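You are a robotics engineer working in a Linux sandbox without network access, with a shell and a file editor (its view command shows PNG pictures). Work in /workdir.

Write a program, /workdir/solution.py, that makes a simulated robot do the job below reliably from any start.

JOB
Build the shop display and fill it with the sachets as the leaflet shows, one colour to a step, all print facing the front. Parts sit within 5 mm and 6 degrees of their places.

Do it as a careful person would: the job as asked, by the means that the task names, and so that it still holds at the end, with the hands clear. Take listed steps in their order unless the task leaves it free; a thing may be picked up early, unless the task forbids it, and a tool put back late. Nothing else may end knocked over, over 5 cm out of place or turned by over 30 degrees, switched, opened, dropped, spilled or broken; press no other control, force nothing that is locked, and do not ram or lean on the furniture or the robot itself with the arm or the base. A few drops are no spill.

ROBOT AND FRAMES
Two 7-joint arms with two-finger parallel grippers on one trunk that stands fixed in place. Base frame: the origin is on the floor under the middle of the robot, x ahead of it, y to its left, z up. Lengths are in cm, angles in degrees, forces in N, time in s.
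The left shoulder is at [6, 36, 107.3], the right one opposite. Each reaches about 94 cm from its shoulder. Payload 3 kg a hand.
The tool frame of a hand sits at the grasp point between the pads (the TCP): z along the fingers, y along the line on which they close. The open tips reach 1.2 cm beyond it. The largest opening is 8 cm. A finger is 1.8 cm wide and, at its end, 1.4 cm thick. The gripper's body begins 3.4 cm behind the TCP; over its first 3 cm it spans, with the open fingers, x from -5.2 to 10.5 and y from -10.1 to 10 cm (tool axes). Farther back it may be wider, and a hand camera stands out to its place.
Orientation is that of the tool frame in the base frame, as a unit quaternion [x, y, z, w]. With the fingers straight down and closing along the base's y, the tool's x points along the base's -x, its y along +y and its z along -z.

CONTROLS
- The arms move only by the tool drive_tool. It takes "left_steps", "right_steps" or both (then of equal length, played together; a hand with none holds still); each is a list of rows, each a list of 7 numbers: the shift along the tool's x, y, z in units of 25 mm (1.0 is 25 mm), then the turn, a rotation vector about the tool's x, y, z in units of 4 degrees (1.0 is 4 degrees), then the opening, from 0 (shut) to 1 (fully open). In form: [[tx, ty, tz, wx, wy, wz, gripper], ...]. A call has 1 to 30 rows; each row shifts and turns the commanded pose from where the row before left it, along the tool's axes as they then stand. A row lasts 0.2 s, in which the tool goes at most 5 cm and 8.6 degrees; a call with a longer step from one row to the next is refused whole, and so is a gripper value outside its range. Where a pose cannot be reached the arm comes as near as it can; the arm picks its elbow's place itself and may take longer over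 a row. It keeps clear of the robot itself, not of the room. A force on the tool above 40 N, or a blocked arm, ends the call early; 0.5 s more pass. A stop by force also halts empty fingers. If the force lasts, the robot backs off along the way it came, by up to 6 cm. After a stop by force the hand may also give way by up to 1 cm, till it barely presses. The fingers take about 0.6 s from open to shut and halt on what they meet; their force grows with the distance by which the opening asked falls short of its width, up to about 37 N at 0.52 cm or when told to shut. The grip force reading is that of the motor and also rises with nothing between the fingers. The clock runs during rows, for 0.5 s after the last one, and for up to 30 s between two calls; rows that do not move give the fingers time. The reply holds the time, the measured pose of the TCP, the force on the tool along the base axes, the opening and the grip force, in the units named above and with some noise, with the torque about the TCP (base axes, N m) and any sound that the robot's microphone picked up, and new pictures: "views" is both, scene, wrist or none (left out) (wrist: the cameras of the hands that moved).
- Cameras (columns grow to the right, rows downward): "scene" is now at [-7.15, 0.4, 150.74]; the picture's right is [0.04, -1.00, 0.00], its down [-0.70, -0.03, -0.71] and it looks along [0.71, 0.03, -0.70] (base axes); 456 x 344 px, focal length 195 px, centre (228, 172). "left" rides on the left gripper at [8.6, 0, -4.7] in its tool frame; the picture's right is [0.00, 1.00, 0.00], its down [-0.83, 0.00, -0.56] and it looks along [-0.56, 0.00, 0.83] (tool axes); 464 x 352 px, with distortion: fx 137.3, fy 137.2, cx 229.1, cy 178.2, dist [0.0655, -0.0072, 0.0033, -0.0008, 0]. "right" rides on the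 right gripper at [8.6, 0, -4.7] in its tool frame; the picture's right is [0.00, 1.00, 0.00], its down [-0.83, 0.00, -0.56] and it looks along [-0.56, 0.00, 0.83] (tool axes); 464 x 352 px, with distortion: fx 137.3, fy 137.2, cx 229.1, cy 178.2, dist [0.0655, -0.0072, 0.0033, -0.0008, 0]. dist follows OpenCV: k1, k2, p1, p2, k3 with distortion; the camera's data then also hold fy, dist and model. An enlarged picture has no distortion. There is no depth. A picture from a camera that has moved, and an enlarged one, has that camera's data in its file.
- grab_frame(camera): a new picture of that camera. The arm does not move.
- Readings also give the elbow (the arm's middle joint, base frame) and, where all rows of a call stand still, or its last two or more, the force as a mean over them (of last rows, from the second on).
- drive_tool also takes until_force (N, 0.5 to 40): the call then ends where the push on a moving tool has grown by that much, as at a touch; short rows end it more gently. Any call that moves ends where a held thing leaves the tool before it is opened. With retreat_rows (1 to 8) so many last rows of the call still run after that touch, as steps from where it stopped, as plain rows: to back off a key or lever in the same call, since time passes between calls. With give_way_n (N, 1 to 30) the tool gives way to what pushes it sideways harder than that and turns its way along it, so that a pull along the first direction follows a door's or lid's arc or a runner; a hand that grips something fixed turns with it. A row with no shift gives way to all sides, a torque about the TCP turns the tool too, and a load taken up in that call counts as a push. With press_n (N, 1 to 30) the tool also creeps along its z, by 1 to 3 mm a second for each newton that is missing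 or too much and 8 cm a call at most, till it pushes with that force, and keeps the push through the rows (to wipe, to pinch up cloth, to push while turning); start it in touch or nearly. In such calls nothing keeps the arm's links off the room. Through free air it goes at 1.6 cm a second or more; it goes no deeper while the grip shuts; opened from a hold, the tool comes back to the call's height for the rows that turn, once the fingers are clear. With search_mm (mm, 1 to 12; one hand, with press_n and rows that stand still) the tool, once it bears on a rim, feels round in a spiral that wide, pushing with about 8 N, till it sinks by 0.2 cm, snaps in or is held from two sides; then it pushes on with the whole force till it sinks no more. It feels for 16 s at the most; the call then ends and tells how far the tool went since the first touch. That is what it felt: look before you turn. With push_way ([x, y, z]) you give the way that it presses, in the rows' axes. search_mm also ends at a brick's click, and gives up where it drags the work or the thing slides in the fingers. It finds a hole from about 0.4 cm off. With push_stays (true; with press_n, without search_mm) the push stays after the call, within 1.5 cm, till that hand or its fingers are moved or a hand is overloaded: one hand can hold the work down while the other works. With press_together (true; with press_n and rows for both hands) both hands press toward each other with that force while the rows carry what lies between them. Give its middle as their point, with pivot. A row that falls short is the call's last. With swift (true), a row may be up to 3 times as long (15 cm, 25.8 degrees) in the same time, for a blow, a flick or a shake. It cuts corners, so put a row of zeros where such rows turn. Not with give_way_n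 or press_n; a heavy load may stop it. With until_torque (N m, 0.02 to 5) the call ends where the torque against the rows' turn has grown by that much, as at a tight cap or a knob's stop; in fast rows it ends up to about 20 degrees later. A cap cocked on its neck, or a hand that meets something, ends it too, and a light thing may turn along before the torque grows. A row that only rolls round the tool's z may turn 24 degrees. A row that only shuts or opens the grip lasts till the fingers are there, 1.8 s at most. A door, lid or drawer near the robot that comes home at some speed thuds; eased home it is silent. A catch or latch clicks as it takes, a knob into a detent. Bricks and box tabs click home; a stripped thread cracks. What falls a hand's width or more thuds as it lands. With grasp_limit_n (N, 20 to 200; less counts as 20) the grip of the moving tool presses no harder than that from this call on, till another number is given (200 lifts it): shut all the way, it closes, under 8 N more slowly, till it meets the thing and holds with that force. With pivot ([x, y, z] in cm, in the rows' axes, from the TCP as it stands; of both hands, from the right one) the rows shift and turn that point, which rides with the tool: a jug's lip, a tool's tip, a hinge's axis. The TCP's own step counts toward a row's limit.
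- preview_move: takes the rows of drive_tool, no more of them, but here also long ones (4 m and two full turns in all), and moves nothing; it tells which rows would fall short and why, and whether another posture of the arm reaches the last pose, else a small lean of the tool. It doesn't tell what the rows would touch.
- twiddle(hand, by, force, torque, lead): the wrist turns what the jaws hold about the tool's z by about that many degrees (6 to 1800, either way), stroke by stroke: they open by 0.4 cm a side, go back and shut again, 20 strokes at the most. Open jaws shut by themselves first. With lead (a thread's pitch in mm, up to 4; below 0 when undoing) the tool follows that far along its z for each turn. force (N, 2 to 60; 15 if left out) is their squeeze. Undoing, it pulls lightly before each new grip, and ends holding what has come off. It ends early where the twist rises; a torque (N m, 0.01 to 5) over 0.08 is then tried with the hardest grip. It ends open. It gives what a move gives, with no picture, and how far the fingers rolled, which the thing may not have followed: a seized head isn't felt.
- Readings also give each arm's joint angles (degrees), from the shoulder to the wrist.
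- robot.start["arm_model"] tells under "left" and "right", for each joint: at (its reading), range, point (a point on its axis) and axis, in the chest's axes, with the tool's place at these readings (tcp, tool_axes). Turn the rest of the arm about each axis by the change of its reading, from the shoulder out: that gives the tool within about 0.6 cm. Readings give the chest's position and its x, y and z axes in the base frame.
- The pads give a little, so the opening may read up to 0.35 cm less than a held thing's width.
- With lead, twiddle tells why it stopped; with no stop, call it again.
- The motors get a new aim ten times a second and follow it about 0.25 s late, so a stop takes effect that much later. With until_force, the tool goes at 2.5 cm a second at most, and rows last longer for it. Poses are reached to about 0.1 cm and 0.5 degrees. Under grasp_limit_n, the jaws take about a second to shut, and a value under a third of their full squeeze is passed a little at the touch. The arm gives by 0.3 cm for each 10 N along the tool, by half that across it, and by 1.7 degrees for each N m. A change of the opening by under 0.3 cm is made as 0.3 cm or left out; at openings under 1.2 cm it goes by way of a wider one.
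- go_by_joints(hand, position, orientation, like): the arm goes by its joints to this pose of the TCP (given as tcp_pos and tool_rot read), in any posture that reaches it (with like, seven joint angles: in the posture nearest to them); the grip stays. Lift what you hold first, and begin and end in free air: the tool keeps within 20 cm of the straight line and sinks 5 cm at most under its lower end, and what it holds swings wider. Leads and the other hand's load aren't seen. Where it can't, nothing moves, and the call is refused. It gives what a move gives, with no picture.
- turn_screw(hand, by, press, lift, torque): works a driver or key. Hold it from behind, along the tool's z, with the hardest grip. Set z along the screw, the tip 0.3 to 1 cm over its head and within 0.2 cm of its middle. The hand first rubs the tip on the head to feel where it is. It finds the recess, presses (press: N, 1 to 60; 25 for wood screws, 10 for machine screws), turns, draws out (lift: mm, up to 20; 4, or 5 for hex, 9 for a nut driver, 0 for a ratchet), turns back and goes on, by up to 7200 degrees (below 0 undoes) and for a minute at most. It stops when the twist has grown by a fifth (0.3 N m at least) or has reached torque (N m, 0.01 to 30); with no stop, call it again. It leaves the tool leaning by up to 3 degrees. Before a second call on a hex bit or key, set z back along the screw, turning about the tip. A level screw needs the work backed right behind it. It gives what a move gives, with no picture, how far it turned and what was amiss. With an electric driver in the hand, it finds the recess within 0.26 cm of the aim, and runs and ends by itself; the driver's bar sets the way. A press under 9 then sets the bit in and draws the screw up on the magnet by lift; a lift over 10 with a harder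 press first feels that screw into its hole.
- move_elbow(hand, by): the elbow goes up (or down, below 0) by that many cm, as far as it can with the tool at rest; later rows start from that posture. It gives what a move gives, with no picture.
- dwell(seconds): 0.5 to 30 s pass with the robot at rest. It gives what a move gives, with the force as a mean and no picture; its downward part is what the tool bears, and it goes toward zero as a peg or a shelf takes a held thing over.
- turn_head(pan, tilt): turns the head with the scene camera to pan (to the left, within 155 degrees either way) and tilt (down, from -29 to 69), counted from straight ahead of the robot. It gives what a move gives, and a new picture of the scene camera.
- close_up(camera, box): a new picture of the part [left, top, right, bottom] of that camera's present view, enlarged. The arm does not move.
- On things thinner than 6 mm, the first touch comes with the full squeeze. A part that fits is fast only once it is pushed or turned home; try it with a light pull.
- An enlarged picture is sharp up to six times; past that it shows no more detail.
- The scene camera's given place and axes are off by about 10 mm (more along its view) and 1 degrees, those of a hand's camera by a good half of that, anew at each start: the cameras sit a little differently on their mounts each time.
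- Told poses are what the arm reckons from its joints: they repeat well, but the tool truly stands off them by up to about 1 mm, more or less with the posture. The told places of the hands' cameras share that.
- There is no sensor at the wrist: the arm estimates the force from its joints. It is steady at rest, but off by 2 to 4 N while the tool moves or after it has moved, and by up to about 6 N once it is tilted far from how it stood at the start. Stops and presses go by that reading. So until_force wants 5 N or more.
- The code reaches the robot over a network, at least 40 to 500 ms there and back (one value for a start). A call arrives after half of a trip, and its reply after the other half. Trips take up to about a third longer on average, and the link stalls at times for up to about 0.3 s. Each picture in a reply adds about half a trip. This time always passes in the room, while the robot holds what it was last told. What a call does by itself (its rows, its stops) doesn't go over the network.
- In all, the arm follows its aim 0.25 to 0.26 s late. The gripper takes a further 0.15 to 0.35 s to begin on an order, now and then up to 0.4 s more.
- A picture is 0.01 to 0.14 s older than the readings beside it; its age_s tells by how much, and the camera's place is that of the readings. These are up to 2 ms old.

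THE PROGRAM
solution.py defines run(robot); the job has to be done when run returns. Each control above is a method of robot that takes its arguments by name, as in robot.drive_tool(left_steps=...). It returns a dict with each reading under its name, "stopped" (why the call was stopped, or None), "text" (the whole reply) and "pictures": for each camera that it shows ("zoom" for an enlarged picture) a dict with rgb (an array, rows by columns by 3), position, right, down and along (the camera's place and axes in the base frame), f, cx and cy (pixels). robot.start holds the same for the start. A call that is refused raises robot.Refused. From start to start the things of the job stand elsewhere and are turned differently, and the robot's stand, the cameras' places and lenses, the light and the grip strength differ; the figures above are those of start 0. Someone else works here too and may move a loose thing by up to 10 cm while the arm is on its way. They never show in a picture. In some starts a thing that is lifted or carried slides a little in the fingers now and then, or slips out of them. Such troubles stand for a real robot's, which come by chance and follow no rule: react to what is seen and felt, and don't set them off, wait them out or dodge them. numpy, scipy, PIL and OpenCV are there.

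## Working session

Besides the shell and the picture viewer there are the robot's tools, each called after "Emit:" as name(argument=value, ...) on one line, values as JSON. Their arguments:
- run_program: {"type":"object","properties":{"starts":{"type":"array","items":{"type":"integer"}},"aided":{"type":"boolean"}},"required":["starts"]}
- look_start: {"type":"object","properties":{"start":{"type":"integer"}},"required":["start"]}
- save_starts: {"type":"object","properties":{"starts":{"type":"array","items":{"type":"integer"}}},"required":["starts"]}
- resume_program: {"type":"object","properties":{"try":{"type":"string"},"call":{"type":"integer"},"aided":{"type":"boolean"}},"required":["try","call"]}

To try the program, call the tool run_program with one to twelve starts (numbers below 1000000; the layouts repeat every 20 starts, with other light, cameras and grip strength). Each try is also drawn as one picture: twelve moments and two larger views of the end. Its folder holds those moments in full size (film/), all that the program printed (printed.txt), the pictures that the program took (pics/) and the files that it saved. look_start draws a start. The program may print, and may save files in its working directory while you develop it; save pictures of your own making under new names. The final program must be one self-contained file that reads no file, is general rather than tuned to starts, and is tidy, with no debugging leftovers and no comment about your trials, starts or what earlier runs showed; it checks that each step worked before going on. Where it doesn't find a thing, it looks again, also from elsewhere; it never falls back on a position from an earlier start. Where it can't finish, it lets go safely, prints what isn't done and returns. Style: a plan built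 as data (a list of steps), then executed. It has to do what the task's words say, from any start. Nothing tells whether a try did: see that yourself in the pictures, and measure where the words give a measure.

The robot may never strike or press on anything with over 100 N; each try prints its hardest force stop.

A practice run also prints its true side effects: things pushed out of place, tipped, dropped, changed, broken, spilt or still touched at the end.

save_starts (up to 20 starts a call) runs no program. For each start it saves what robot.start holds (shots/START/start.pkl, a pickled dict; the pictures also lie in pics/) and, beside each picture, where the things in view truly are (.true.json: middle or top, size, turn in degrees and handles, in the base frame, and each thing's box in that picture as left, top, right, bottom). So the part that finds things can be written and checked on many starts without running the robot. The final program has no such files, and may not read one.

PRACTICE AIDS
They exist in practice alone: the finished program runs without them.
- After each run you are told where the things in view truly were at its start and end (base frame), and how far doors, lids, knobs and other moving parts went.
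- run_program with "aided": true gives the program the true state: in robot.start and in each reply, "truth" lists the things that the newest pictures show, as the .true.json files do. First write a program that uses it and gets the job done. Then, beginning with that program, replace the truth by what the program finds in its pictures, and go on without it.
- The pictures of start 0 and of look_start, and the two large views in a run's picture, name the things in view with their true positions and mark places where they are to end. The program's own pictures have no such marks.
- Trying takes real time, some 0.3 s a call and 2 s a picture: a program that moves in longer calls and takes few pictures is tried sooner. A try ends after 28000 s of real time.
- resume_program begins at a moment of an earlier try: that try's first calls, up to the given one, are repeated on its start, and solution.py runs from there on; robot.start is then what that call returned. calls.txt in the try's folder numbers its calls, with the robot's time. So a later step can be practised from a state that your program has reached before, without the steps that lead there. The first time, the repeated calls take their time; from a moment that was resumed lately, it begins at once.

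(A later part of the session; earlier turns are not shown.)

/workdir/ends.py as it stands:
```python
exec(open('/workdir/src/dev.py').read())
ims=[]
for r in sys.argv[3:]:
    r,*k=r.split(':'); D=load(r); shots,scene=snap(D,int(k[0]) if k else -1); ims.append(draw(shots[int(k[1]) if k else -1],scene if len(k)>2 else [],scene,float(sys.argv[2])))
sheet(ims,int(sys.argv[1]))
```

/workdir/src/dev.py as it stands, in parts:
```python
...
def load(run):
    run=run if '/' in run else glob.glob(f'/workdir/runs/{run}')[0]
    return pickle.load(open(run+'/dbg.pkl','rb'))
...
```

Emit:
run_program(starts=[1,13,8,18,4,14], aided=true)

```text
start 1: the program ran to its end; ended at 1401 s after 676 calls; force stops 0; side effects: none; picture: runs/017_start1/film.png
truly, at the start (base frame, cm): display base middle [70.9, 3.0, 73.0], turned -87.0 degrees; stepped side middle [66.3, -35.3, 79.0], turned -90.0 degrees; stepped side middle [66.3, -39.7, 79.0], turned -90.0 degrees; pocket rail middle [73.7, 41.2, 74.0], turned -2.0 degrees; pocket rail middle [73.5, 36.2, 74.0], turned -2.0 degrees; pocket rail middle [73.3, 31.2, 74.0], turned -2.0 degrees; pocket rail middle [73.2, 26.2, 74.0], turned -2.0 degrees; pocket rail middle [73.0, 21.2, 74.0], turned -2.0 degrees; moringa sachet middle [68.3, -26.4, 77.8], turned -90.0 degrees; moringa sachet middle [61.1, -17.0, 77.8], turned -90.0 degrees; roselle sachet middle [71.9, -26.4, 77.8], turned -90.0 degrees; roselle sachet middle [64.7, -17.0, 77.8], turned -90.0 degrees; lemongrass sachet middle [57.5, -17.0, 77.8], turned -90.0 degrees; lemongrass sachet middle [64.7, -26.4, 77.8], turned -90.0 degrees; blue pea sachet middle [61.1, -26.4, 77.8], turned -90.0 degrees; blue pea sachet middle [71.9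, -17.0, 77.8], turned -90.0 degrees
truly, at the end (base frame, cm): display base middle [60.5, 2.5, 73.0], turned -87.0 degrees; stepped side middle [61.6, 12.7, 79.0], turned -87.0 degrees; stepped side middle [62.5, -7.3, 79.0], turned -87.0 degrees; pocket rail middle [66.7, 2.9, 82.4], turned -87.0 degrees; pocket rail middle [63.7, 2.6, 80.8], turned -87.0 degrees; pocket rail middle [60.8, 2.5, 79.2], turned -87.0 degrees; pocket rail middle [57.8, 2.3, 77.6], turned -87.0 degrees; pocket rail middle [54.7, 2.3, 76.0], turned -87.0 degrees; moringa sachet middle [55.2, -2.3, 80.4], turned -87.0 degrees; moringa sachet middle [54.1, 6.8, 80.4], turned -87.0 degrees; roselle sachet middle [57.6, -2.3, 82.0], turned -87.0 degrees; roselle sachet middle [57.8, 6.9, 82.1], turned -87.0 degrees; lemongrass sachet middle [60.2, 7.1, 83.7], turned -87.0 degrees; lemongrass sachet middle [61.2, -2.3, 83.7], turned -87.0 degrees; blue pea sachet middle [63.7, -2.2, 85.2], turned -87.0 degrees; blue pea sachet middle [63.2, 7.3, 85.3], turned -87.0 degrees
Trying again: the green sachet does not show in its place.
Trying again: the red sachet does not show in its place.
Trying again: the header does not show in its place.
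Trying again: the header does not show in its place.
Trying again: the header does not show in its place.
Trying again: the header does not show in its place.
Trying again: the header does not show in its place.
Trying again: the header does not show in its place.
Trying again: the header does not show in its place.
Trying again: the header does not show in its place.
Not done: set in the header; slide the rack back; slide the display back; set in the price tag; set in the steeping tag; take the hands clear

start 13: the program ran to its end; ended at 1159 s after 500 calls; force stops 0; side effects: none; picture: runs/017_start13/film.png
truly, at the start (base frame, cm): display base middle [77.4, 3.5, 73.0], turned -95.0 degrees; stepped side middle [71.3, -35.3, 79.0], turned -90.0 degrees; stepped side middle [71.3, -39.7, 79.0], turned -90.0 degrees; pocket rail middle [69.8, 46.0, 73.1], turned -178.0 degrees; pocket rail middle [78.3, 36.0, 74.0], turned 0.0 degrees; pocket rail middle [78.3, 31.0, 74.0], turned 0.0 degrees; pocket rail middle [78.3, 26.0, 74.0], turned 0.0 degrees; pocket rail middle [78.3, 21.0, 74.0], turned 0.0 degrees; moringa sachet middle [73.3, -26.4, 77.8], turned -90.0 degrees; moringa sachet middle [66.1, -17.0, 77.8], turned -90.0 degrees; roselle sachet middle [76.9, -26.4, 77.8], turned -90.0 degrees; roselle sachet middle [69.7, -17.0, 77.8], turned -90.0 degrees; lemongrass sachet middle [62.5, -17.0, 77.8], turned -90.0 degrees; lemongrass sachet middle [69.7, -26.4, 77.8], turned -90.0 degrees; blue pea sachet middle [66.1, -26.4, 77.8], turned -90.0 degrees; blue pea sachet middle [76.9, -17.0, 77.8], turned -90.0 degrees
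truly, at the end (base frame, cm): display base middle [60.7, 3.0, 73.0], turned -94.0 degrees; stepped side middle [62.7, 13.0, 79.1], turned -94.0 degrees; stepped side middle [61.3, -11.4, 78.1], turned -94.0 degrees; pocket rail middle [69.8, 46.0, 73.1], turned -178.0 degrees; pocket rail middle [78.3, 36.0, 74.0], turned 0.0 degrees; pocket rail middle [78.3, 31.0, 74.0], turned 0.0 degrees; pocket rail middle [57.7, 3.4, 77.0], turned 86.0 degrees; pocket rail middle [54.8, 3.6, 76.2], turned 86.0 degrees; moringa sachet middle [73.3, -26.4, 77.8], turned -90.0 degrees; moringa sachet middle [66.1, -17.4, 78.2], turned -90.0 degrees; roselle sachet middle [76.9, -26.4, 77.8], turned -90.0 degrees; roselle sachet middle [69.4, -19.8, 79.2], turned -85.0 degrees; lemongrass sachet middle [63.0, -17.0, 77.8], turned -90.0 degrees; lemongrass sachet middle [70.3, -26.4, 77.8], turned -90.0 degrees; blue pea sachet middle [66.1, -26.4, 77.8], turned -90.0 degrees; blue pea sachet middle [76.9, -17.0, 77.8], turned -90.0 degrees
Trying again: the side does not show in its place.
Trying again: the rail does not show in its place.
Trying again: the rail does not show in its place.
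Trying again: the rail does not show in its place.
Trying again: the rail does not show in its place.
Trying again: the rail does not show in its place.
Trying again: the rail does not show in its place.
Trying again: the rail does not show in its place.
Trying again: the rail does not show in its place.
Trying again: the rail does not show in its place.
Not done: set in rail 2; set in rail 3; set in rail 4; set in rail 5; set in the left green sachet; set in the right green sachet; set in the left red sachet; set in the right red sachet; set in the left yellow sachet; set in the right yellow sachet; set in the left blue sachet; set in the right blue sachet; set in the left orange sachet; set in the right orange sachet; draw the header within reach; set in the header; slide the rack back; slide the display back; set in the price tag; set in the steeping tag; take the hands clear

start 8: the program ran to its end; ended at 1602 s after 682 calls; force stops 1, the hardest at 40 N; side effects: none; picture: runs/017_start8/film.png
truly, at the start (base frame, cm): display base middle [65.8, 3.5, 73.0], turned -90.0 degrees; stepped side middle [61.3, -35.3, 79.0], turned -90.0 degrees; stepped side middle [61.3, -39.7, 79.0], turned -90.0 degrees; pocket rail middle [63.0, 43.9, 73.9], turned 10.0 degrees; pocket rail middle [65.6, 36.1, 74.0], turned 5.0 degrees; pocket rail middle [66.0, 31.1, 74.0], turned 5.0 degrees; pocket rail middle [66.4, 26.1, 74.0], turned 5.0 degrees; pocket rail middle [66.8, 21.1, 74.0], turned 5.0 degrees; moringa sachet middle [63.3, -26.4, 77.8], turned -90.0 degrees; moringa sachet middle [56.1, -17.0, 77.8], turned -90.0 degrees; roselle sachet middle [66.9, -26.4, 77.8], turned -90.0 degrees; roselle sachet middle [59.7, -17.0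, 77.8], turned -90.0 degrees; lemongrass sachet middle [52.5, -17.0, 77.8], turned -90.0 degrees; lemongrass sachet middle [59.7, -26.4, 77.8], turned -90.0 degrees; blue pea sachet middle [56.1, -26.4, 77.8], turned -90.0 degrees; blue pea sachet middle [66.9, -17.0, 77.8], turned -90.0 degrees
truly, at the end (base frame, cm): display base middle [55.5, 3.0, 73.0], turned -90.0 degrees; stepped side middle [57.0, 12.9, 79.0], turned -90.0 degrees; stepped side middle [57.0, -7.1, 79.0], turned -90.0 degrees; pocket rail middle [61.6, 2.5, 82.4], turned 90.0 degrees; pocket rail middle [58.7, 2.6, 80.8], turned 90.0 degrees; pocket rail middle [55.6, 2.7, 79.2], turned 90.0 degrees; pocket rail middle [52.6, 2.8, 77.6], turned 90.0 degrees; pocket rail middle [49.6, 2.9, 76.0], turned 90.0 degrees; moringa sachet middle [49.4, -2.0, 80.5], turned -90.0 degrees; moringa sachet middle [49.6, 7.4, 80.5], turned -90.0 degrees; roselle sachet middle [52.9, -2.0, 82.1], turned -90.0 degrees; roselle sachet middle [53.1, 7.4, 82.0], turned -90.0 degrees; lemongrass sachet middle [55.3, 7.3, 83.6], turned -90.0 degrees; lemongrass sachet middle [55.6, -2.1, 83.7], turned -90.0 degrees; blue pea sachet middle [59.0, -2.2, 85.2], turned -90.0 degrees; blue pea sachet middle [59.0, 7.4, 85.2], turned -90.0 degrees
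Trying again: the red sachet does not show in its place.
Trying again: the header does not show in its place.
Trying again: the header does not show in its place.
Trying again: the header does not show in its place.
Trying again: the header does not show in its place.
Trying again: the header does not show in its place.
Trying again: the header does not show in its place.
Trying again: the header does not show in its place.
Trying again: the header does not show in its place.
Not done: set in the header; slide the rack back; slide the display back; set in the price tag; set in the steeping tag; take the hands clear

start 18: the program ran to its end; ended at 936 s after 450 calls; force stops 0; side effects: none; picture: runs/017_start18/film.png
truly, at the start (base frame, cm): display base middle [80.9, -6.5, 73.0], turned -90.0 degrees; stepped side middle [76.3, -45.3, 79.0], turned -90.0 degrees; stepped side middle [76.3, -49.7, 79.0], turned -90.0 degrees; pocket rail middle [84.9, 30.3, 74.0], turned 0.0 degrees; pocket rail middle [84.9, 25.3, 74.0], turned 0.0 degrees; pocket rail middle [84.9, 20.3, 74.0], turned 0.0 degrees; pocket rail middle [85.0, 15.3, 74.0], turned 0.0 degrees; pocket rail middle [85.0, 10.3, 74.0], turned 0.0 degrees; moringa sachet middle [78.3, -36.4, 77.8], turned -90.0 degrees; moringa sachet middle [71.1, -27.0, 77.8], turned -90.0 degrees; roselle sachet middle [81.9, -36.4, 77.8], turned -90.0 degrees; roselle sachet middle [74.7, -27.0, 77.8], turned -90.0 degrees; lemongrass sachet middle [67.5, -27.0, 77.8], turned -90.0 degrees; lemongrass sachet middle [74.7, -36.4, 77.8], turned -90.0 degrees; blue pea sachet middle [71.1, -36.4, 77.8], turned -90.0 degrees; blue pea sachet middle [81.9, -27.0, 77.8], turned -90.0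 degrees
truly, at the end (base frame, cm): display base middle [65.6, -6.9, 73.0], turned -90.0 degrees; stepped side middle [67.2, 2.9, 79.0], turned -90.0 degrees; stepped side middle [67.2, -16.8, 79.0], turned -90.0 degrees; pocket rail middle [71.9, -7.1, 82.4], turned 90.0 degrees; pocket rail middle [68.9, -7.1, 80.8], turned -90.0 degrees; pocket rail middle [65.9, -7.1, 79.2], turned -90.0 degrees; pocket rail middle [62.9, -7.0, 77.6], turned -90.0 degrees; pocket rail middle [59.9, -7.1, 76.0], turned 90.0 degrees; moringa sachet middle [59.6, -11.7, 80.4], turned -90.0 degrees; moringa sachet middle [59.5, -2.3, 80.4], turned -90.0 degrees; roselle sachet middle [63.1, -11.6, 82.0], turned -90.0 degrees; roselle sachet middle [62.5, -2.2, 82.0], turned -90.0 degrees; lemongrass sachet middle [65.5, -2.4, 83.6], turned -90.0 degrees; lemongrass sachet middle [65.6, -11.8, 83.6], turned -90.0 degrees; blue pea sachet middle [68.7, -11.8, 85.2], turned -90.0 degrees; blue pea sachet middle [68.5, -2.3, 85.2], turned -90.0 degrees
Trying again: the green sachet does not show in its place.
Trying again: the rack does not slide.
Trying again: the right hand does not reach its place.
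Trying again: the right hand does not reach its place.
Trying again: the right hand does not reach its place.
Trying again: the right hand does not reach its place.
Trying again: the right hand does not reach its place.
Trying again: the right hand does not reach its place.
Trying again: the right hand does not reach its place.
Trying again: the right hand does not reach its place.
Not done: set in the header; slide the rack back; slide the display back; set in the price tag; set in the steeping tag; take the hands clear

start 4: the program ran to its end; ended at 1186 s after 594 calls; force stops 0; side effects: shop turmeric1 is still touched; picture: runs/017_start4/film.png
truly, at the start (base frame, cm): display base middle [64.6, -2.1, 73.0], turned -85.0 degrees; stepped side middle [61.3, -40.3, 79.0], turned -90.0 degrees; stepped side middle [61.3, -44.7, 79.0], turned -90.0 degrees; pocket rail middle [68.4, 35.3, 74.0], turned -4.0 degrees; pocket rail middle [68.1, 30.3, 74.0], turned -4.0 degrees; pocket rail middle [67.8, 25.3, 74.0], turned -4.0 degrees; pocket rail middle [67.5, 20.3, 74.0], turned -4.0 degrees; pocket rail middle [67.2, 15.3, 74.0], turned -4.0 degrees; moringa sachet middle [63.3, -31.4, 77.8], turned -90.0 degrees; moringa sachet middle [56.1, -22.0, 77.8], turned -90.0 degrees; roselle sachet middle [66.9, -31.4, 77.8], turned -90.0 degrees; roselle sachet middle [59.7, -22.0, 77.8], turned -90.0 degrees; lemongrass sachet middle [52.5, -22.0, 77.8], turned -90.0 degrees; lemongrass sachet middle [59.7, -31.4, 77.8], turned -90.0 degrees; blue pea sachet middle [56.1, -31.4, 77.8], turned -90.0 degrees; blue pea sachet middle [66.9, -22.0, 77.8], turned -90.0 degrees
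truly, at the end (base frame, cm): display base middle [55.9, -2.8, 73.0], turned -85.0 degrees; stepped side middle [56.4, 7.1, 79.0], turned -85.0 degrees; stepped side middle [58.2, -12.5, 79.0], turned -85.0 degrees; pocket rail middle [61.9, -2.3, 82.4], turned -85.0 degrees; pocket rail middle [58.9, -2.5, 80.8], turned -85.0 degrees; pocket rail middle [55.9, -2.8, 79.2], turned -85.0 degrees; pocket rail middle [53.0, -3.1, 77.6], turned -85.0 degrees; pocket rail middle [50.0, -3.3, 76.0], turned -85.0 degrees; moringa sachet middle [50.4, -7.8, 80.4], turned -85.0 degrees; moringa sachet middle [49.9, 1.5, 80.4], turned -85.0 degrees; roselle sachet middle [52.8, -7.8, 82.0], turned -85.0 degrees; roselle sachet middle [52.0, 1.6, 82.0], turned -85.0 degrees; lemongrass sachet middle [52.1, -22.0, 77.8], turned -90.0 degrees; lemongrass sachet middle [59.3, -31.4, 77.8], turned -90.0 degrees; blue pea sachet middle [55.7, -31.4, 77.8], turned -90.0 degrees; blue pea sachet middle [66.5, -22.0, 77.8], turned -90.0 degrees
Trying again: the red sachet does not show in its place.
Trying again: the red sachet does not go into its slot.
Trying again: the red sachet does not go into its slot.
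Trying again: the red sachet does not go into its slot.
Trying again: the red sachet does not go into its slot.
Trying again: the red sachet does not go into its slot.
Trying again: the red sachet does not go into its slot.
Trying again: the red sachet does not go into its slot.
Not done: set in the right red sachet; set in the left yellow sachet; set in the right yellow sachet; set in the left blue sachet; set in the right blue sachet; set in the left orange sachet; set in the right orange sachet; draw the header within reach; set in the header; slide the rack back; slide the display back; set in the price tag; set in the steeping tag; take the hands clear

start 14: the program ran to its end; ended at 1128 s after 532 calls; force stops 0; side effects: none; picture: runs/017_start14/film.png
truly, at the start (base frame, cm): display base middle [68.6, 8.1, 73.0], turned -96.0 degrees; stepped side middle [65.3, -30.4, 79.0], turned -91.0 degrees; stepped side middle [65.2, -34.8, 79.0], turned -91.0 degrees; pocket rail middle [72.8, 45.2, 74.0], turned -1.0 degrees; pocket rail middle [72.7, 40.2, 74.0], turned -1.0 degrees; pocket rail middle [72.7, 35.2, 74.0], turned -1.0 degrees; pocket rail middle [69.9, 29.5, 74.0], turned -4.0 degrees; pocket rail middle [72.6, 25.2, 74.0], turned -1.0 degrees; moringa sachet middle [67.5, -21.6, 77.8], turned -91.0 degrees; moringa sachet middle [60.5, -12.0, 77.8], turned -91.0 degrees; roselle sachet middle [71.1, -21.7, 77.8], turned -91.0 degrees; roselle sachet middle [64.1, -12.1, 77.8], turned -91.0 degrees; lemongrass sachet middle [56.9, -11.9, 77.8], turned -91.0 degrees; lemongrass sachet middle [63.9, -21.5, 77.8], turned -91.0 degrees; blue pea sachet middle [60.3, -21.4, 77.8], turned -91.0 degrees; blue pea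 sachet middle [71.3, -12.3, 77.8], turned -91.0 degrees
truly, at the end (base frame, cm): display base middle [57.9, 7.7, 73.0], turned -95.0 degrees; stepped side middle [60.3, 17.5, 79.0], turned -95.0 degrees; stepped side middle [58.4, -2.2, 79.0], turned -95.0 degrees; pocket rail middle [53.0, -9.1, 75.6], turned 3.0 degrees; pocket rail middle [61.0, 7.4, 80.8], turned 85.0 degrees; pocket rail middle [58.0, 7.6, 79.2], turned 85.0 degrees; pocket rail middle [55.0, 7.9, 77.6], turned 85.0 degrees; pocket rail middle [52.0, 8.2, 76.0], turned 85.0 degrees; moringa sachet middle [51.7, 3.4, 80.5], turned -95.0 degrees; moringa sachet middle [52.8, 12.8, 80.4], turned -95.0 degrees; roselle sachet middle [55.0, 3.2, 82.0], turned -95.0 degrees; roselle sachet middle [55.9, 12.4, 82.0], turned -95.0 degrees; lemongrass sachet middle [58.1, 12.3, 83.6], turned -95.0 degrees; lemongrass sachet middle [57.2, 2.9, 83.6], turned -95.0 degrees; blue pea sachet middle [60.6, 2.6, 85.3], turned -95.0 degrees; blue pea sachet middle [60.2, 11.8, 79.0], turned -95.0 degrees
Trying again: the rail does not show in its place.
Trying again: the orange sachet does not show in its place.
Trying again: the orange sachet does not show in its place.
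Trying again: the orange sachet does not show in its place.
Trying again: no hand gets hold of the orange sachet as it lies.
Trying again: no hand gets hold of the orange sachet as it lies.
Trying again: no hand gets hold of the orange sachet as it lies.
Trying again: no hand gets hold of the orange sachet as it lies.
Trying again: no hand gets hold of the orange sachet as it lies.
Not done: set in the right orange sachet; draw the header within reach; set in the header; slide the rack back; slide the display back; set in the price tag; set in the steeping tag; take the hands clear
```

```bash
cd /workdir && cat > lg.sh <<'E'
#!/bin/bash
# lg.sh RUN PATTERN before after [width] [nth] : lines round the nth match, compacted
n=$(grep -E '^\[' runs/$1/log.txt | grep -nE "$2" | sed -n "${6:-1}p" | cut -d: -f1)
grep -E '^\[' runs/$1/log.txt | sed -n "$((n-$3>0?n-$3:1)),$((n+$4))p" | ./cp.sh ${5:-200}
E
cat > cp.sh <<'E'
#!/bin/bash
sed -E 's/ +/ /g; s/\[ /[/g; s/ \]/]/g; s/array//g; s/(^|[^0-9])0\./\1./g; s/ est-true//g; s/\(?(left|right) hand\)?: //; s/ q \[[-0-9 ]*\]//; s/^\[[0-9]+ /[/' | cut -c1-${1:-200}
E
chmod +x cp.sh; grep -h placed runs/017_start{1,8}/log.txt | ./cp.sh 150 | awk '!/header/ || ++n<3'; tail -1 runs/017_start1/log.txt; python3 - <<'E'
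import pickle,numpy as np
D=pickle.load(open('runs/017_start8/dbg.pkl','rb'))
for s in D['snaps'][::9]:
    print(int(s['t']),[(t['name'][:3],t['tilt']) for t in sorted(s['truth'],key=lambda t:(t['name'],t['centre'][1])) if 'sachet' in t['name'] and t['centre'][2]>79.5])
E
```

```text
[c70 s20] placed ('side', 1) .8 [-.03 .05 -.01 -.41 -.01 -.12] <side [.05 .04 -.01] yaw -87.0 tilt 0>
[c86 s24] placed ('side', -1) .87 [-. -.02 . .16 -. -.02] <side [-.01 -.08 .] yaw -87.0 tilt 0>
[c104 s28] placed ('rail', 0) .7 [-.07 .03 .01 .01 .45 .23] <rail [-.01 -.06 .01] yaw -87.0 tilt 0>
[c121 s32] placed ('rail', 1) .87 [-.05 -.04 .01 .01 .31 .12] <rail [-.08 -.16 .01] yaw -87.0 tilt 0>
[c138 s36] placed ('rail', 2) .82 [-.04 .05 . .01 .24 .11] <rail [.05 -.08 .01] yaw -87.0 tilt 0>
[c155 s40] placed ('rail', 3) .75 [-.03 .09 . .01 .08 .14] <rail [.04 -.1 .] yaw -87.0 tilt 0>
[c172 s44] placed ('rail', 4) .64 [-.05 .05 .01 .01 .34 .09] <rail [-.06 -.05 .01] yaw -87.0 tilt 0>
[c189 s48] placed ('sachet', 0, 1) .93 [.05 -.13 . . -2.7 -.03] <sachet [.13 -.01 .] yaw -87.0 tilt 3>
[c205 s52] placed ('sachet', 0, -1) .0 [.06 -.2 . . . -.07] <sachet [-.22 -.34 .01] yaw -87.0 tilt 3>
[c238 s58] placed ('sachet', 1, 1) .34 [.1 -.15 -. -. -3.27 -.09] <sachet [-.44 -.07 .] yaw -87.0 tilt 2>
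[c270 s64] placed ('sachet', 1, -1) .85 [.09 -.21 -. -. -3.67 -.09] <sachet [.03 -.2 -.] yaw -87.0 tilt 4>
[c286 s68] placed ('sachet', 2, 1) .87 [.09 -.09 -. -. -3.17 -.05] <sachet [.03 -.04 .] yaw -87.0 tilt 3>
[c302 s72] placed ('sachet', 2, -1) .98 [.09 -.17 . . 1.58 -.07] <sachet [-.02 -.02 .01] yaw -87.0 tilt 2>
[c318 s76] placed ('sachet', 3, 1) .98 [.1 -.1 . .01 -2.64 -.04] <sachet [.12 .05 .01] yaw -87.0 tilt 3>
[c334 s80] placed ('sachet', 3, -1) 1.0 [.1 -.13 -. . -1.79 -.02] <sachet [.12 .08 .01] yaw -87.0 tilt 2>
[c350 s84] placed ('sachet', 4, 1) .98 [.05 -.14 -. -. -2.16 -.12] <sachet [3.18 .14 1.61] yaw -87.0 tilt 3>
[c366 s88] placed ('sachet', 4, -1) .74 [.02 -.14 -. . -1.17 .05] <sachet [3.19 .27 1.61] yaw -87.0 tilt 2>
[c390 s94] placed ('header',) .49 [.03 -.04 -. . -.35 .07] 
[c430 s101] placed ('header',) .49 [.02 -.09 -. . -.69 .12] 
[c97 s23] placed ('side', 1) .8 [-.09 .11 .01 .01 . -.08] <side [.04 -.03 .01] yaw -90.0 tilt 0>
[c113 s27] placed ('side', -1) .81 [-.03 .07 .01 1.33 .01 -.01] <side [.1 -.23 .01] yaw -90.0 tilt 0>
[c131 s31] placed ('rail', 0) .62 [-.03 .14 -. -. .25 .18] <rail [-.03 .04 .] yaw 90.0 tilt 0>
[c148 s35] placed ('rail', 1) .87 [.03 -.05 . .01 .19 .12] <rail [.03 -.12 .] yaw 90.0 tilt 0>
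[c165 s39] placed ('rail', 2) .87 [. -.01 . .02 .11 .1] <rail [.01 -.14 .] yaw 90.0 tilt 0>
[c182 s43] placed ('rail', 3) .89 [-.01 .07 .01 .02 .3 .14] <rail [.01 -.19 .01] yaw 90.0 tilt 0>
[c199 s47] placed ('rail', 4) .74 [.02 .04 -. . .18 .09] <rail [.03 -.08 .] yaw 90.0 tilt 0>
[c216 s51] placed ('sachet', 0, 1) .9 [-.09 -.02 . . -.32 -.15] <sachet [-.08 .03 -.09] yaw -90.0 tilt 0>
[c232 s55] placed ('sachet', 0, -1) .73 [-.1 -.06 . -. -1.99 -.28] <sachet [.03 .02 -.09] yaw -90.0 tilt 2>
[c248 s59] placed ('sachet', 1, 1) .4 [-.12 -.03 -. -. -.67 -.1] <sachet [-.43 -.02 .01] yaw -90.0 tilt 4>
[c280 s65] placed ('sachet', 1, -1) .91 [-.13 -.12 . .01 3.08 -.28] <sachet [-.03 -.1 -.09] yaw -90.0 tilt 3>
[c299 s70] placed ('sachet', 2, 1) .87 [-.1 -.03 -. . -2.37 -.1] <sachet [.02 .03 .01] yaw -90.0 tilt 3>
[c318 s75] placed ('sachet', 2, -1) .86 [-.11 -.02 . . .3 -.25] <sachet [.11 -.02 -.09] yaw -90.0 tilt 1>
[c334 s79] placed ('sachet', 3, 1) .85 [-.1 -.02 .01 .01 4.93 -.09] <sachet [.09 . -.] yaw -90.0 tilt 3>
[c350 s83] placed ('sachet', 3, -1) .82 [-.11 -.01 .01 .01 5.28 -.19] <sachet [.08 .12 -.11] yaw -90.0 tilt 3>
[c366 s87] placed ('sachet', 4, 1) .69 [-.14 .08 .01 .01 4.97 -.09] <sachet [3.07 -.09 1.6] yaw -90.0 tilt 4>
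[c382 s91] placed ('sachet', 4, -1) .53 [-.14 .02 .01 .01 3.8 -.19] <sachet [2.91 .07 1.51] yaw -90.0 tilt 4>
[1400 c674 s144] END real 3363.51 cpu 298.63
0 []
65 []
155 []
237 []
324 []
407 []
490 [('mor', 2), ('mor', 0)]
583 [('mor', 2), ('mor', 0), ('ros', 0), ('ros', 4)]
651 [('lem', 3), ('mor', 2), ('mor', 0), ('ros', 3), ('ros', 6)]
738 [('blu', 0), ('blu', 3), ('lem', 0), ('lem', 4), ('mor', 2), ('mor', 0), ('ros', 3), ('ros', 6)]
819 [('blu', 4), ('blu', 4), ('lem', 0), ('lem', 4), ('mor', 2), ('mor', 0), ('ros', 3), ('ros', 6)]
932 [('blu', 4), ('blu', 4), ('lem', 0), ('lem', 4), ('mor', 2), ('mor', 0), ('ros', 3), ('ros', 6)]
1053 [('blu', 4), ('blu', 4), ('lem', 0), ('lem', 4), ('mor', 2), ('mor', 0), ('ros', 3), ('ros', 6)]
1175 [('blu', 4), ('blu', 4), ('lem', 0), ('lem', 4), ('mor', 2), ('mor', 0), ('ros', 3), ('ros', 6)]
1339 [('blu', 4), ('blu', 4), ('lem', 0), ('lem', 4), ('mor', 2), ('mor', 0), ('ros', 3), ('ros', 6)]
1470 [('blu', 4), ('blu', 5), ('lem', 0), ('lem', 5), ('mor', 3), ('mor', 0), ('ros', 4), ('ros', 6)]
1600 [('blu', 4), ('blu', 5), ('lem', 0), ('lem', 5), ('mor', 3), ('mor', 0), ('ros', 4), ('ros', 6)]
```

```bash
cd /workdir && python3 ends.py 3 1.3 017_start{1,8,13,14,4,18}:-1:-2
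```

```text
(no output)
```

View /workdir/pics/m.png

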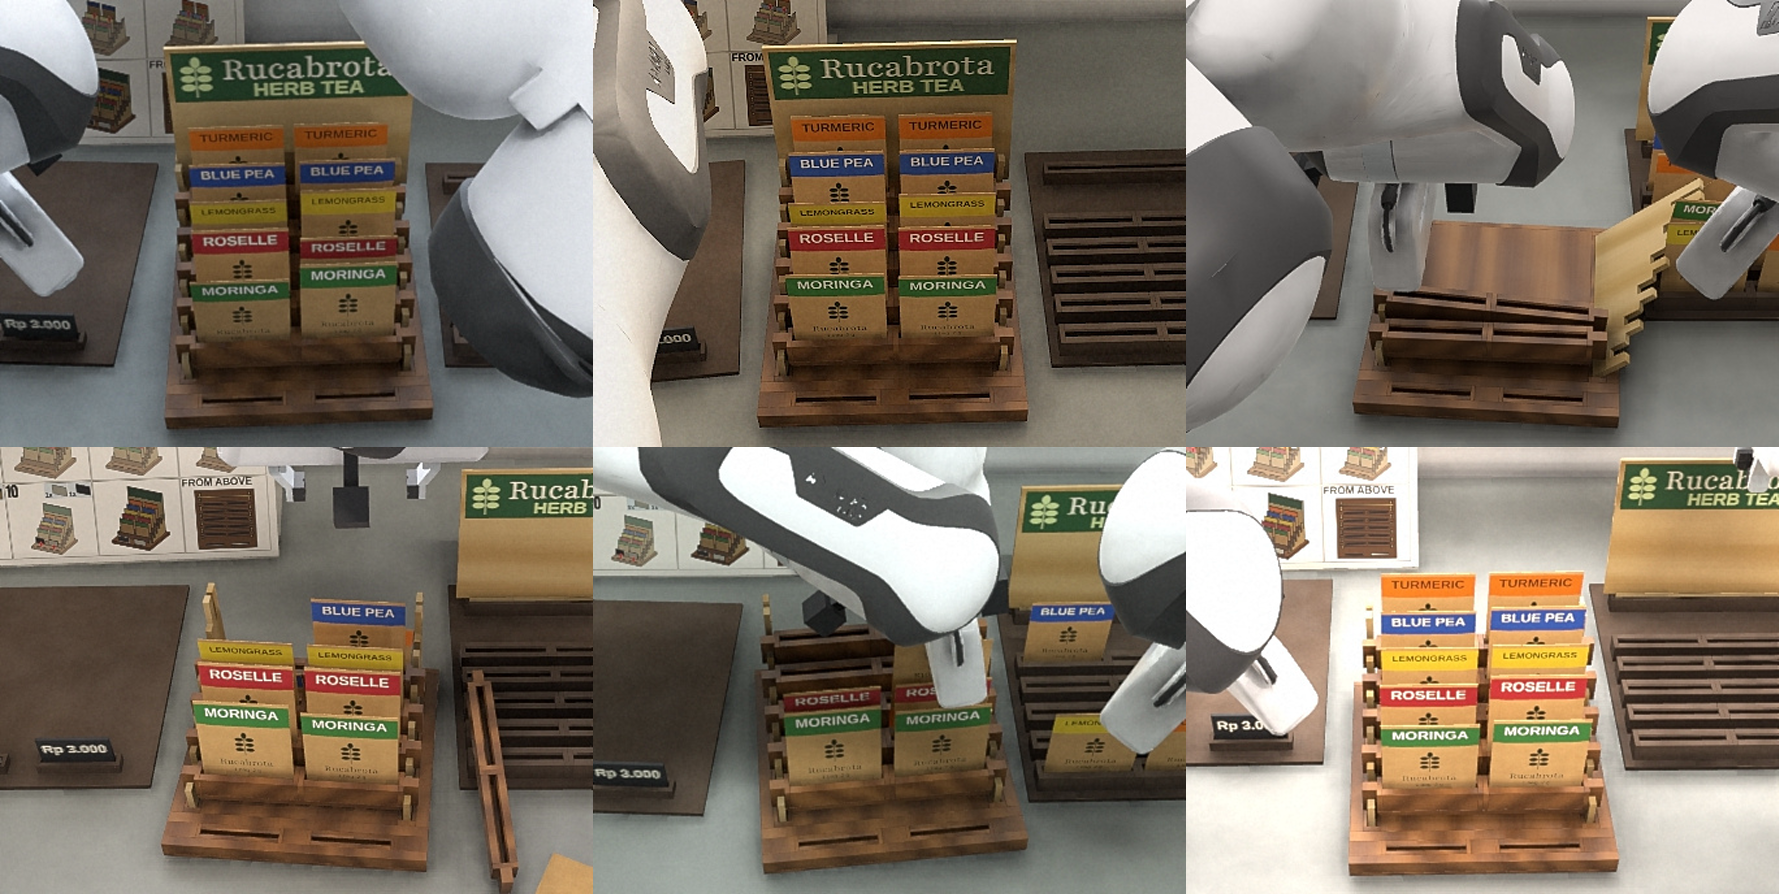

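```bash
cd /workdir && for s in 13 14 4 18 8; do tail -1 runs/017_start$s/log.txt; done; echo 13; ./lg.sh 017_start13 TROUBLE 22 0 170; grep -m2 search runs/017_start13/log.txt | ./cp.sh; grep calib runs/017_start{13,1,8,14,4,18}/log.txt | grep -v STEP | cut -d: -f2- | ./cp.sh 190; echo 14; ./lg.sh 017_start14 TROUBLE 16 0 170;  grep -E "search|grip rail" runs/017_start14/log.txt | ./cp.sh | head -8
```

```text
[1157 c498 s86] END real 2816.22 cpu 215.54
[1098 c530 s115] END real 3068.41 cpu 265.02
[1185 c592 s122] END real 3435.88 cpu 112.22
[936 c448 s107] END real 2149.79 cpu 78.98
[1600 c680 s146] END real 3672.07 cpu 304.86
13
[c75 s19] mv r [66.22 12.57 83.9] err [.13 .06 .2] .3 F [.5 -1.1 1.1] w .58
[c76 s19] follow base [.94] [.03 -. . . . .24] <base [.02 .18 .] yaw -94.0 tilt 0>
[c77 s19] inhand [-.06 . .56 . 1.2 .] [1, 53] [.58, .66] <side [.17 -.05 -.38] yaw -94.0 tilt 0> <base [-.05 . .] yaw -94.0 tilt 0>
[c78 s20] mv r [66.06 12.41 83.66] err [.15 -.02 .15] .4 F [.4 -1. 1.5] w .58
[c79 s20] mv r [65.81 12.42 82.33] err [.19 -.05 .21] .6 F [3.2 -2.7 3.4] w .58
[c79 s20] entry side 0 True .61 [-.14 -. -.09] [3.2 -2.7 3.4]
[c80 s20] mv r [65.81 12.42 81.68] err [.34 -.03 .54] .5 F [5.7 -2.9 8.1] w .58
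[c80 s20] seat [.19 .03 .5 .1 .11 -.46] [5.7 -2.9 8.1]
[c81 s20] mv r [65.81 12.42 83.89] err [.07 .05 .13] .5 F [.5 -1. 1.2] w .58
[c82 s20] mv r [65.95 12.42 84.43] err [.09 .02 .15] .5 F [.8 -1.6 .4] w .58
[c83 s20] follow base [.95] [.07 .19 . . . .09] <base [.05 -.1 .] yaw -94.0 tilt 0>
[c84 s20] inhand [-.2 . .81 . .67 .] [-36, 12] [.36, .42] <side [.56 -.08 -1.04] yaw -94.0 tilt 1> <base [.07 -.04 .] yaw -94.0 tilt 0>
[c85 s21] mv r [65.7 12.5 84.41] err [.06 .05 .16] .5 F [2. -.4 -.1] w .58
[c86 s21] mv r [65.48 12.46 83.07] err [.1 .05 .14] .2 F [.7 -.7 1.3] w .58
[c86 s21] entry side .12 True .65 [-.08 -.05 -.1] [.7 -.7 1.3]
[c87 s21] mv r [65.48 12.46 82.42] err [.09 .07 .31] .2 F [.9 .2 5.1] w .58
[c87 s21] seat [-. .05 .27 .17 .08 .] [.9 .2 5.1]
[c88 s21] mv r [65.48 12.46 82.42] err [.04 .05 .09] .5 F [1.2 -.7 1.8] w 1.66
[c89 s21] mv r [65.48 12.46 85.42] err [.03 .02 .1] .5 F [.3 .3 2.6] w 1.66
[c90 s21] mv r [65.48 12.46 89.42] err [.01 .03 .09] .5 F [-.3 -1.5 1.] w 2.98
[c91 s21] follow base [.93] [.06 .11 . . . -.01] <base [.07 -.04 .] yaw -94.0 tilt 0>
[c91 s22] placed ('side', 1) .18 [-.06 -.11 . -.63 . .01] <side [.24 .02 -.8] yaw -94.0 tilt 5>
[c91 s22] TROUBLE the side does not show in its place
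[c38 s9] search rail 195.17 .88 [69.65 44.66 72.98 -68.07 64.74 73.76] <rail [-.22 .05 -.01] yaw -178.0 tilt 90>
[c108 s23] search side 407.97 .75 [62.22 12.74 73.35 .26 4.27 -3.12] <side [-.1 -. -.07] yaw -94.0 tilt 5>
[c16 s3] calib left [-.85 -.31 -.57 .09 .66 -.21] [77.41 3.58 72. . . -4.09] [.99, .99, 1.0, .93] .86 <base [.01 .08 .] yaw -95.0 tilt 0>
[c48 s10] calib right [-.05 -.45 -.73 -.25 -.77 -.11] [77.51 3.38 72. . . -4.65] [1.0, .91, 1.0, .98] .9 <base [.11 -.12 .] yaw -95.0 tilt 0>
[c16 s3] calib left [.15 -.33 .76 -.53 .27 -.33] [70.91 3.03 72. . . 2.78] [1.0, .88, .99, 1.0] .86 <base [.01 .03 .] yaw -87.0 tilt 0>
[c34 s9] calib right [.09 -.4 .48 -.33 -.68 -.01] [71.07 2.9 72. . . 2.69] [.99, .87, 1.0, .97] .87 <base [.17 -.1 .] yaw -87.0 tilt 0>
[c16 s3] calib left [.05 .12 -.04 -.54 -.36 -.58] [65.93 3.45 72. . . -.04] [.99, .88, .99, 1.0] .88 <base [.13 -.05 .] yaw -90.0 tilt 0>
[c48 s10] calib right [-.06 .28 .51 -.62 -.78 -.06] [65.93 3.33 72. . . -.5] [.98, .86, .99, .98] .88 <base [.13 -.17 .] yaw -90.0 tilt 0>
[c16 s3] calib left [.07 -.14 .08 .3 .12 -.55] [68.68 8.09 72. . . -5.46] [.97, .83, .98, .98] .89 <base [.08 -.01 .] yaw -96.0 tilt 0>
[c34 s9] calib right [.34 -.64 .94 -.7 -.23 .01] [68.62 8.06 72. . . -5.54] [.91, .85, 1.0, .93] .92 <base [.02 -.04 .] yaw -96.0 tilt 0>
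[c16 s3] calib left [-. .67 -.33 .01 -.11 -.46] [64.69 -2.08 72. . . 4.97] [1.0, .78, .84, .96] .82 <base [.09 .02 .] yaw -85.0 tilt 0>
[c34 s9] calib right [.18 -.22 -.21 -.51 .32 .31] [64.69 -2.06 72. . . 4.38] [.99, .88, 1.0, .99] .92 <base [.09 .04 .] yaw -85.0 tilt 0>
[c16 s3] calib left [.13 -.12 -.78 -.32 .25 .31] [80.83 -6.57 72. . . .07] [1.0, .97, .94, .88] .86 <base [-.07 -.07 .] yaw -90.0 tilt 0>
[c34 s9] calib right [-.13 -.39 -.4 -.23 -.24 .62] [80.95 -6.5 72. . . .26] [1.0, .88, .99, 1.0] .9 <base [.05 -. .] yaw -90.0 tilt 0>
14
[c120 s28] mv r [52. -62. 104.] err [-.04 -.05 -.01] .1 F [-.8 2.4 .] w 4.18
[c121 s28] unwound right [-7. -1.6 -22.4 125.1 -.9 56.1 -28.8]
[c122 s28] mv r [43.61 -10.63 98.5] err [-.11 .01 .2] .3 F [1.2 .7 .] w 7.97
[c123 s28] mv l [52.14 8.25 79.75] err [.02 -.01 -.07] .1 F [1. -1.8 -1.3] w 2.18
[c124 s28] follow base [.73] [-.1 -.07 . . . -.09] <base [.12 -.05 .] yaw -95.0 tilt 0>
[c125 s28] inhand [-.24 . .73 -. -4.57 .] [30, 38] [.66, .78] <rail [.04 -.24 -.77] yaw 85.0 tilt 0> <base [.07 -. .] yaw -95.0 tilt 0>
[c126 s29] mv l [52.13 8.63 79.85] err [.05 .02 -.06] .3 F [1.3 -2.3 -.4] w 2.18
[c127 s29] mv l [52.07 8.48 78.53] err [.03 .03 -.08] .3 F [.5 -.9 .2] w 2.18
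[c127 s29] entry rail 0 True .74 [-.04 -.01 .04] [.5 -.9 .2]
[c128 s29] mv l [52.07 8.48 77.48] err [.14 .04 .08] .3 F [.9 -1.9 3.1] w 2.18
[c128 s29] seat [.1 .05 .17 .3 -.09 -.06] [.9 -1.9 3.1]
[c129 s29] mv l [52.07 8.48 77.48] err [.08 .05 -.02] .2 F [1.1 -1.5 1.4] w 3.29
[c130 s29] mv l [52.07 8.48 80.48] err [.02 .02 -.04] .1 F [1.4 -1.6 -2.] w 3.29
[c131 s29] mv l [52.07 8.48 84.48] err [.03 .05 -.02] .2 F [1.4 -.8 -2.9] w 3.29
[c132 s29] follow base [.79] [-.05 -.1 . . . -.08] <base [.07 -. .] yaw -95.0 tilt 0>
[c132 s30] placed ('rail', 0) .47 [.04 .14 . -.01 -.06 .08] <rail [-. -.24 -1.] yaw 85.0 tilt 5>
[c132 s30] TROUBLE the rail does not show in its place
[c86 s25] grip rail left 7.25 (2, 0, 1.35, .04, .83) [-. -1.3 2.67 116.4 -116.4 20.53] 20.0 3.0
[c147 s31] search rail 233.25 .78 [52.2 8.66 75.56 5.22 -.15 -5.29] <rail [.09 -.07 -.05] yaw 85.0 tilt 5>
[c148 s32] grip rail left .01 (0, 0, 2.0, .8, .13) [. . 2.05 127.28 127.28 .] 5.22 3.8
[c166 s36] grip rail left .38 (0, 0, 1.35, .8, .86) [. . 2.7 127.28 127.28 .] .0 3.8
[c183 s40] grip rail left .38 (0, 0, 1.35, .57, .87) [. . 2.7 127.28 127.28 .] .0 3.8
[c200 s44] grip rail left .41 (0, 0, 1.35, .52, .9) [. . 2.7 127.28 127.28 .] .0 3.8
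[c217 s48] grip rail left .4 (0, 0, 1.35, .8, .59) [-. 1.5 2.7 127.28 -127.28 -.] .0 3.8
[c413 s93] search orange sachet 72.13 .75 [63.32 2.16 81.17 5.63 .95 173.69] <sachet [2.96 -.2 1.17] yaw -96.0 tilt 0>
```

```bash
cd /workdir && python3 ends.py 3 1.4 017_start13:19:0:o 017_start13:19:1:o 017_start14:28:0:o 017_start14:28:1:o 017_start1:93:0:o 017_start1:51:0:o
```

```text
(no output)
```

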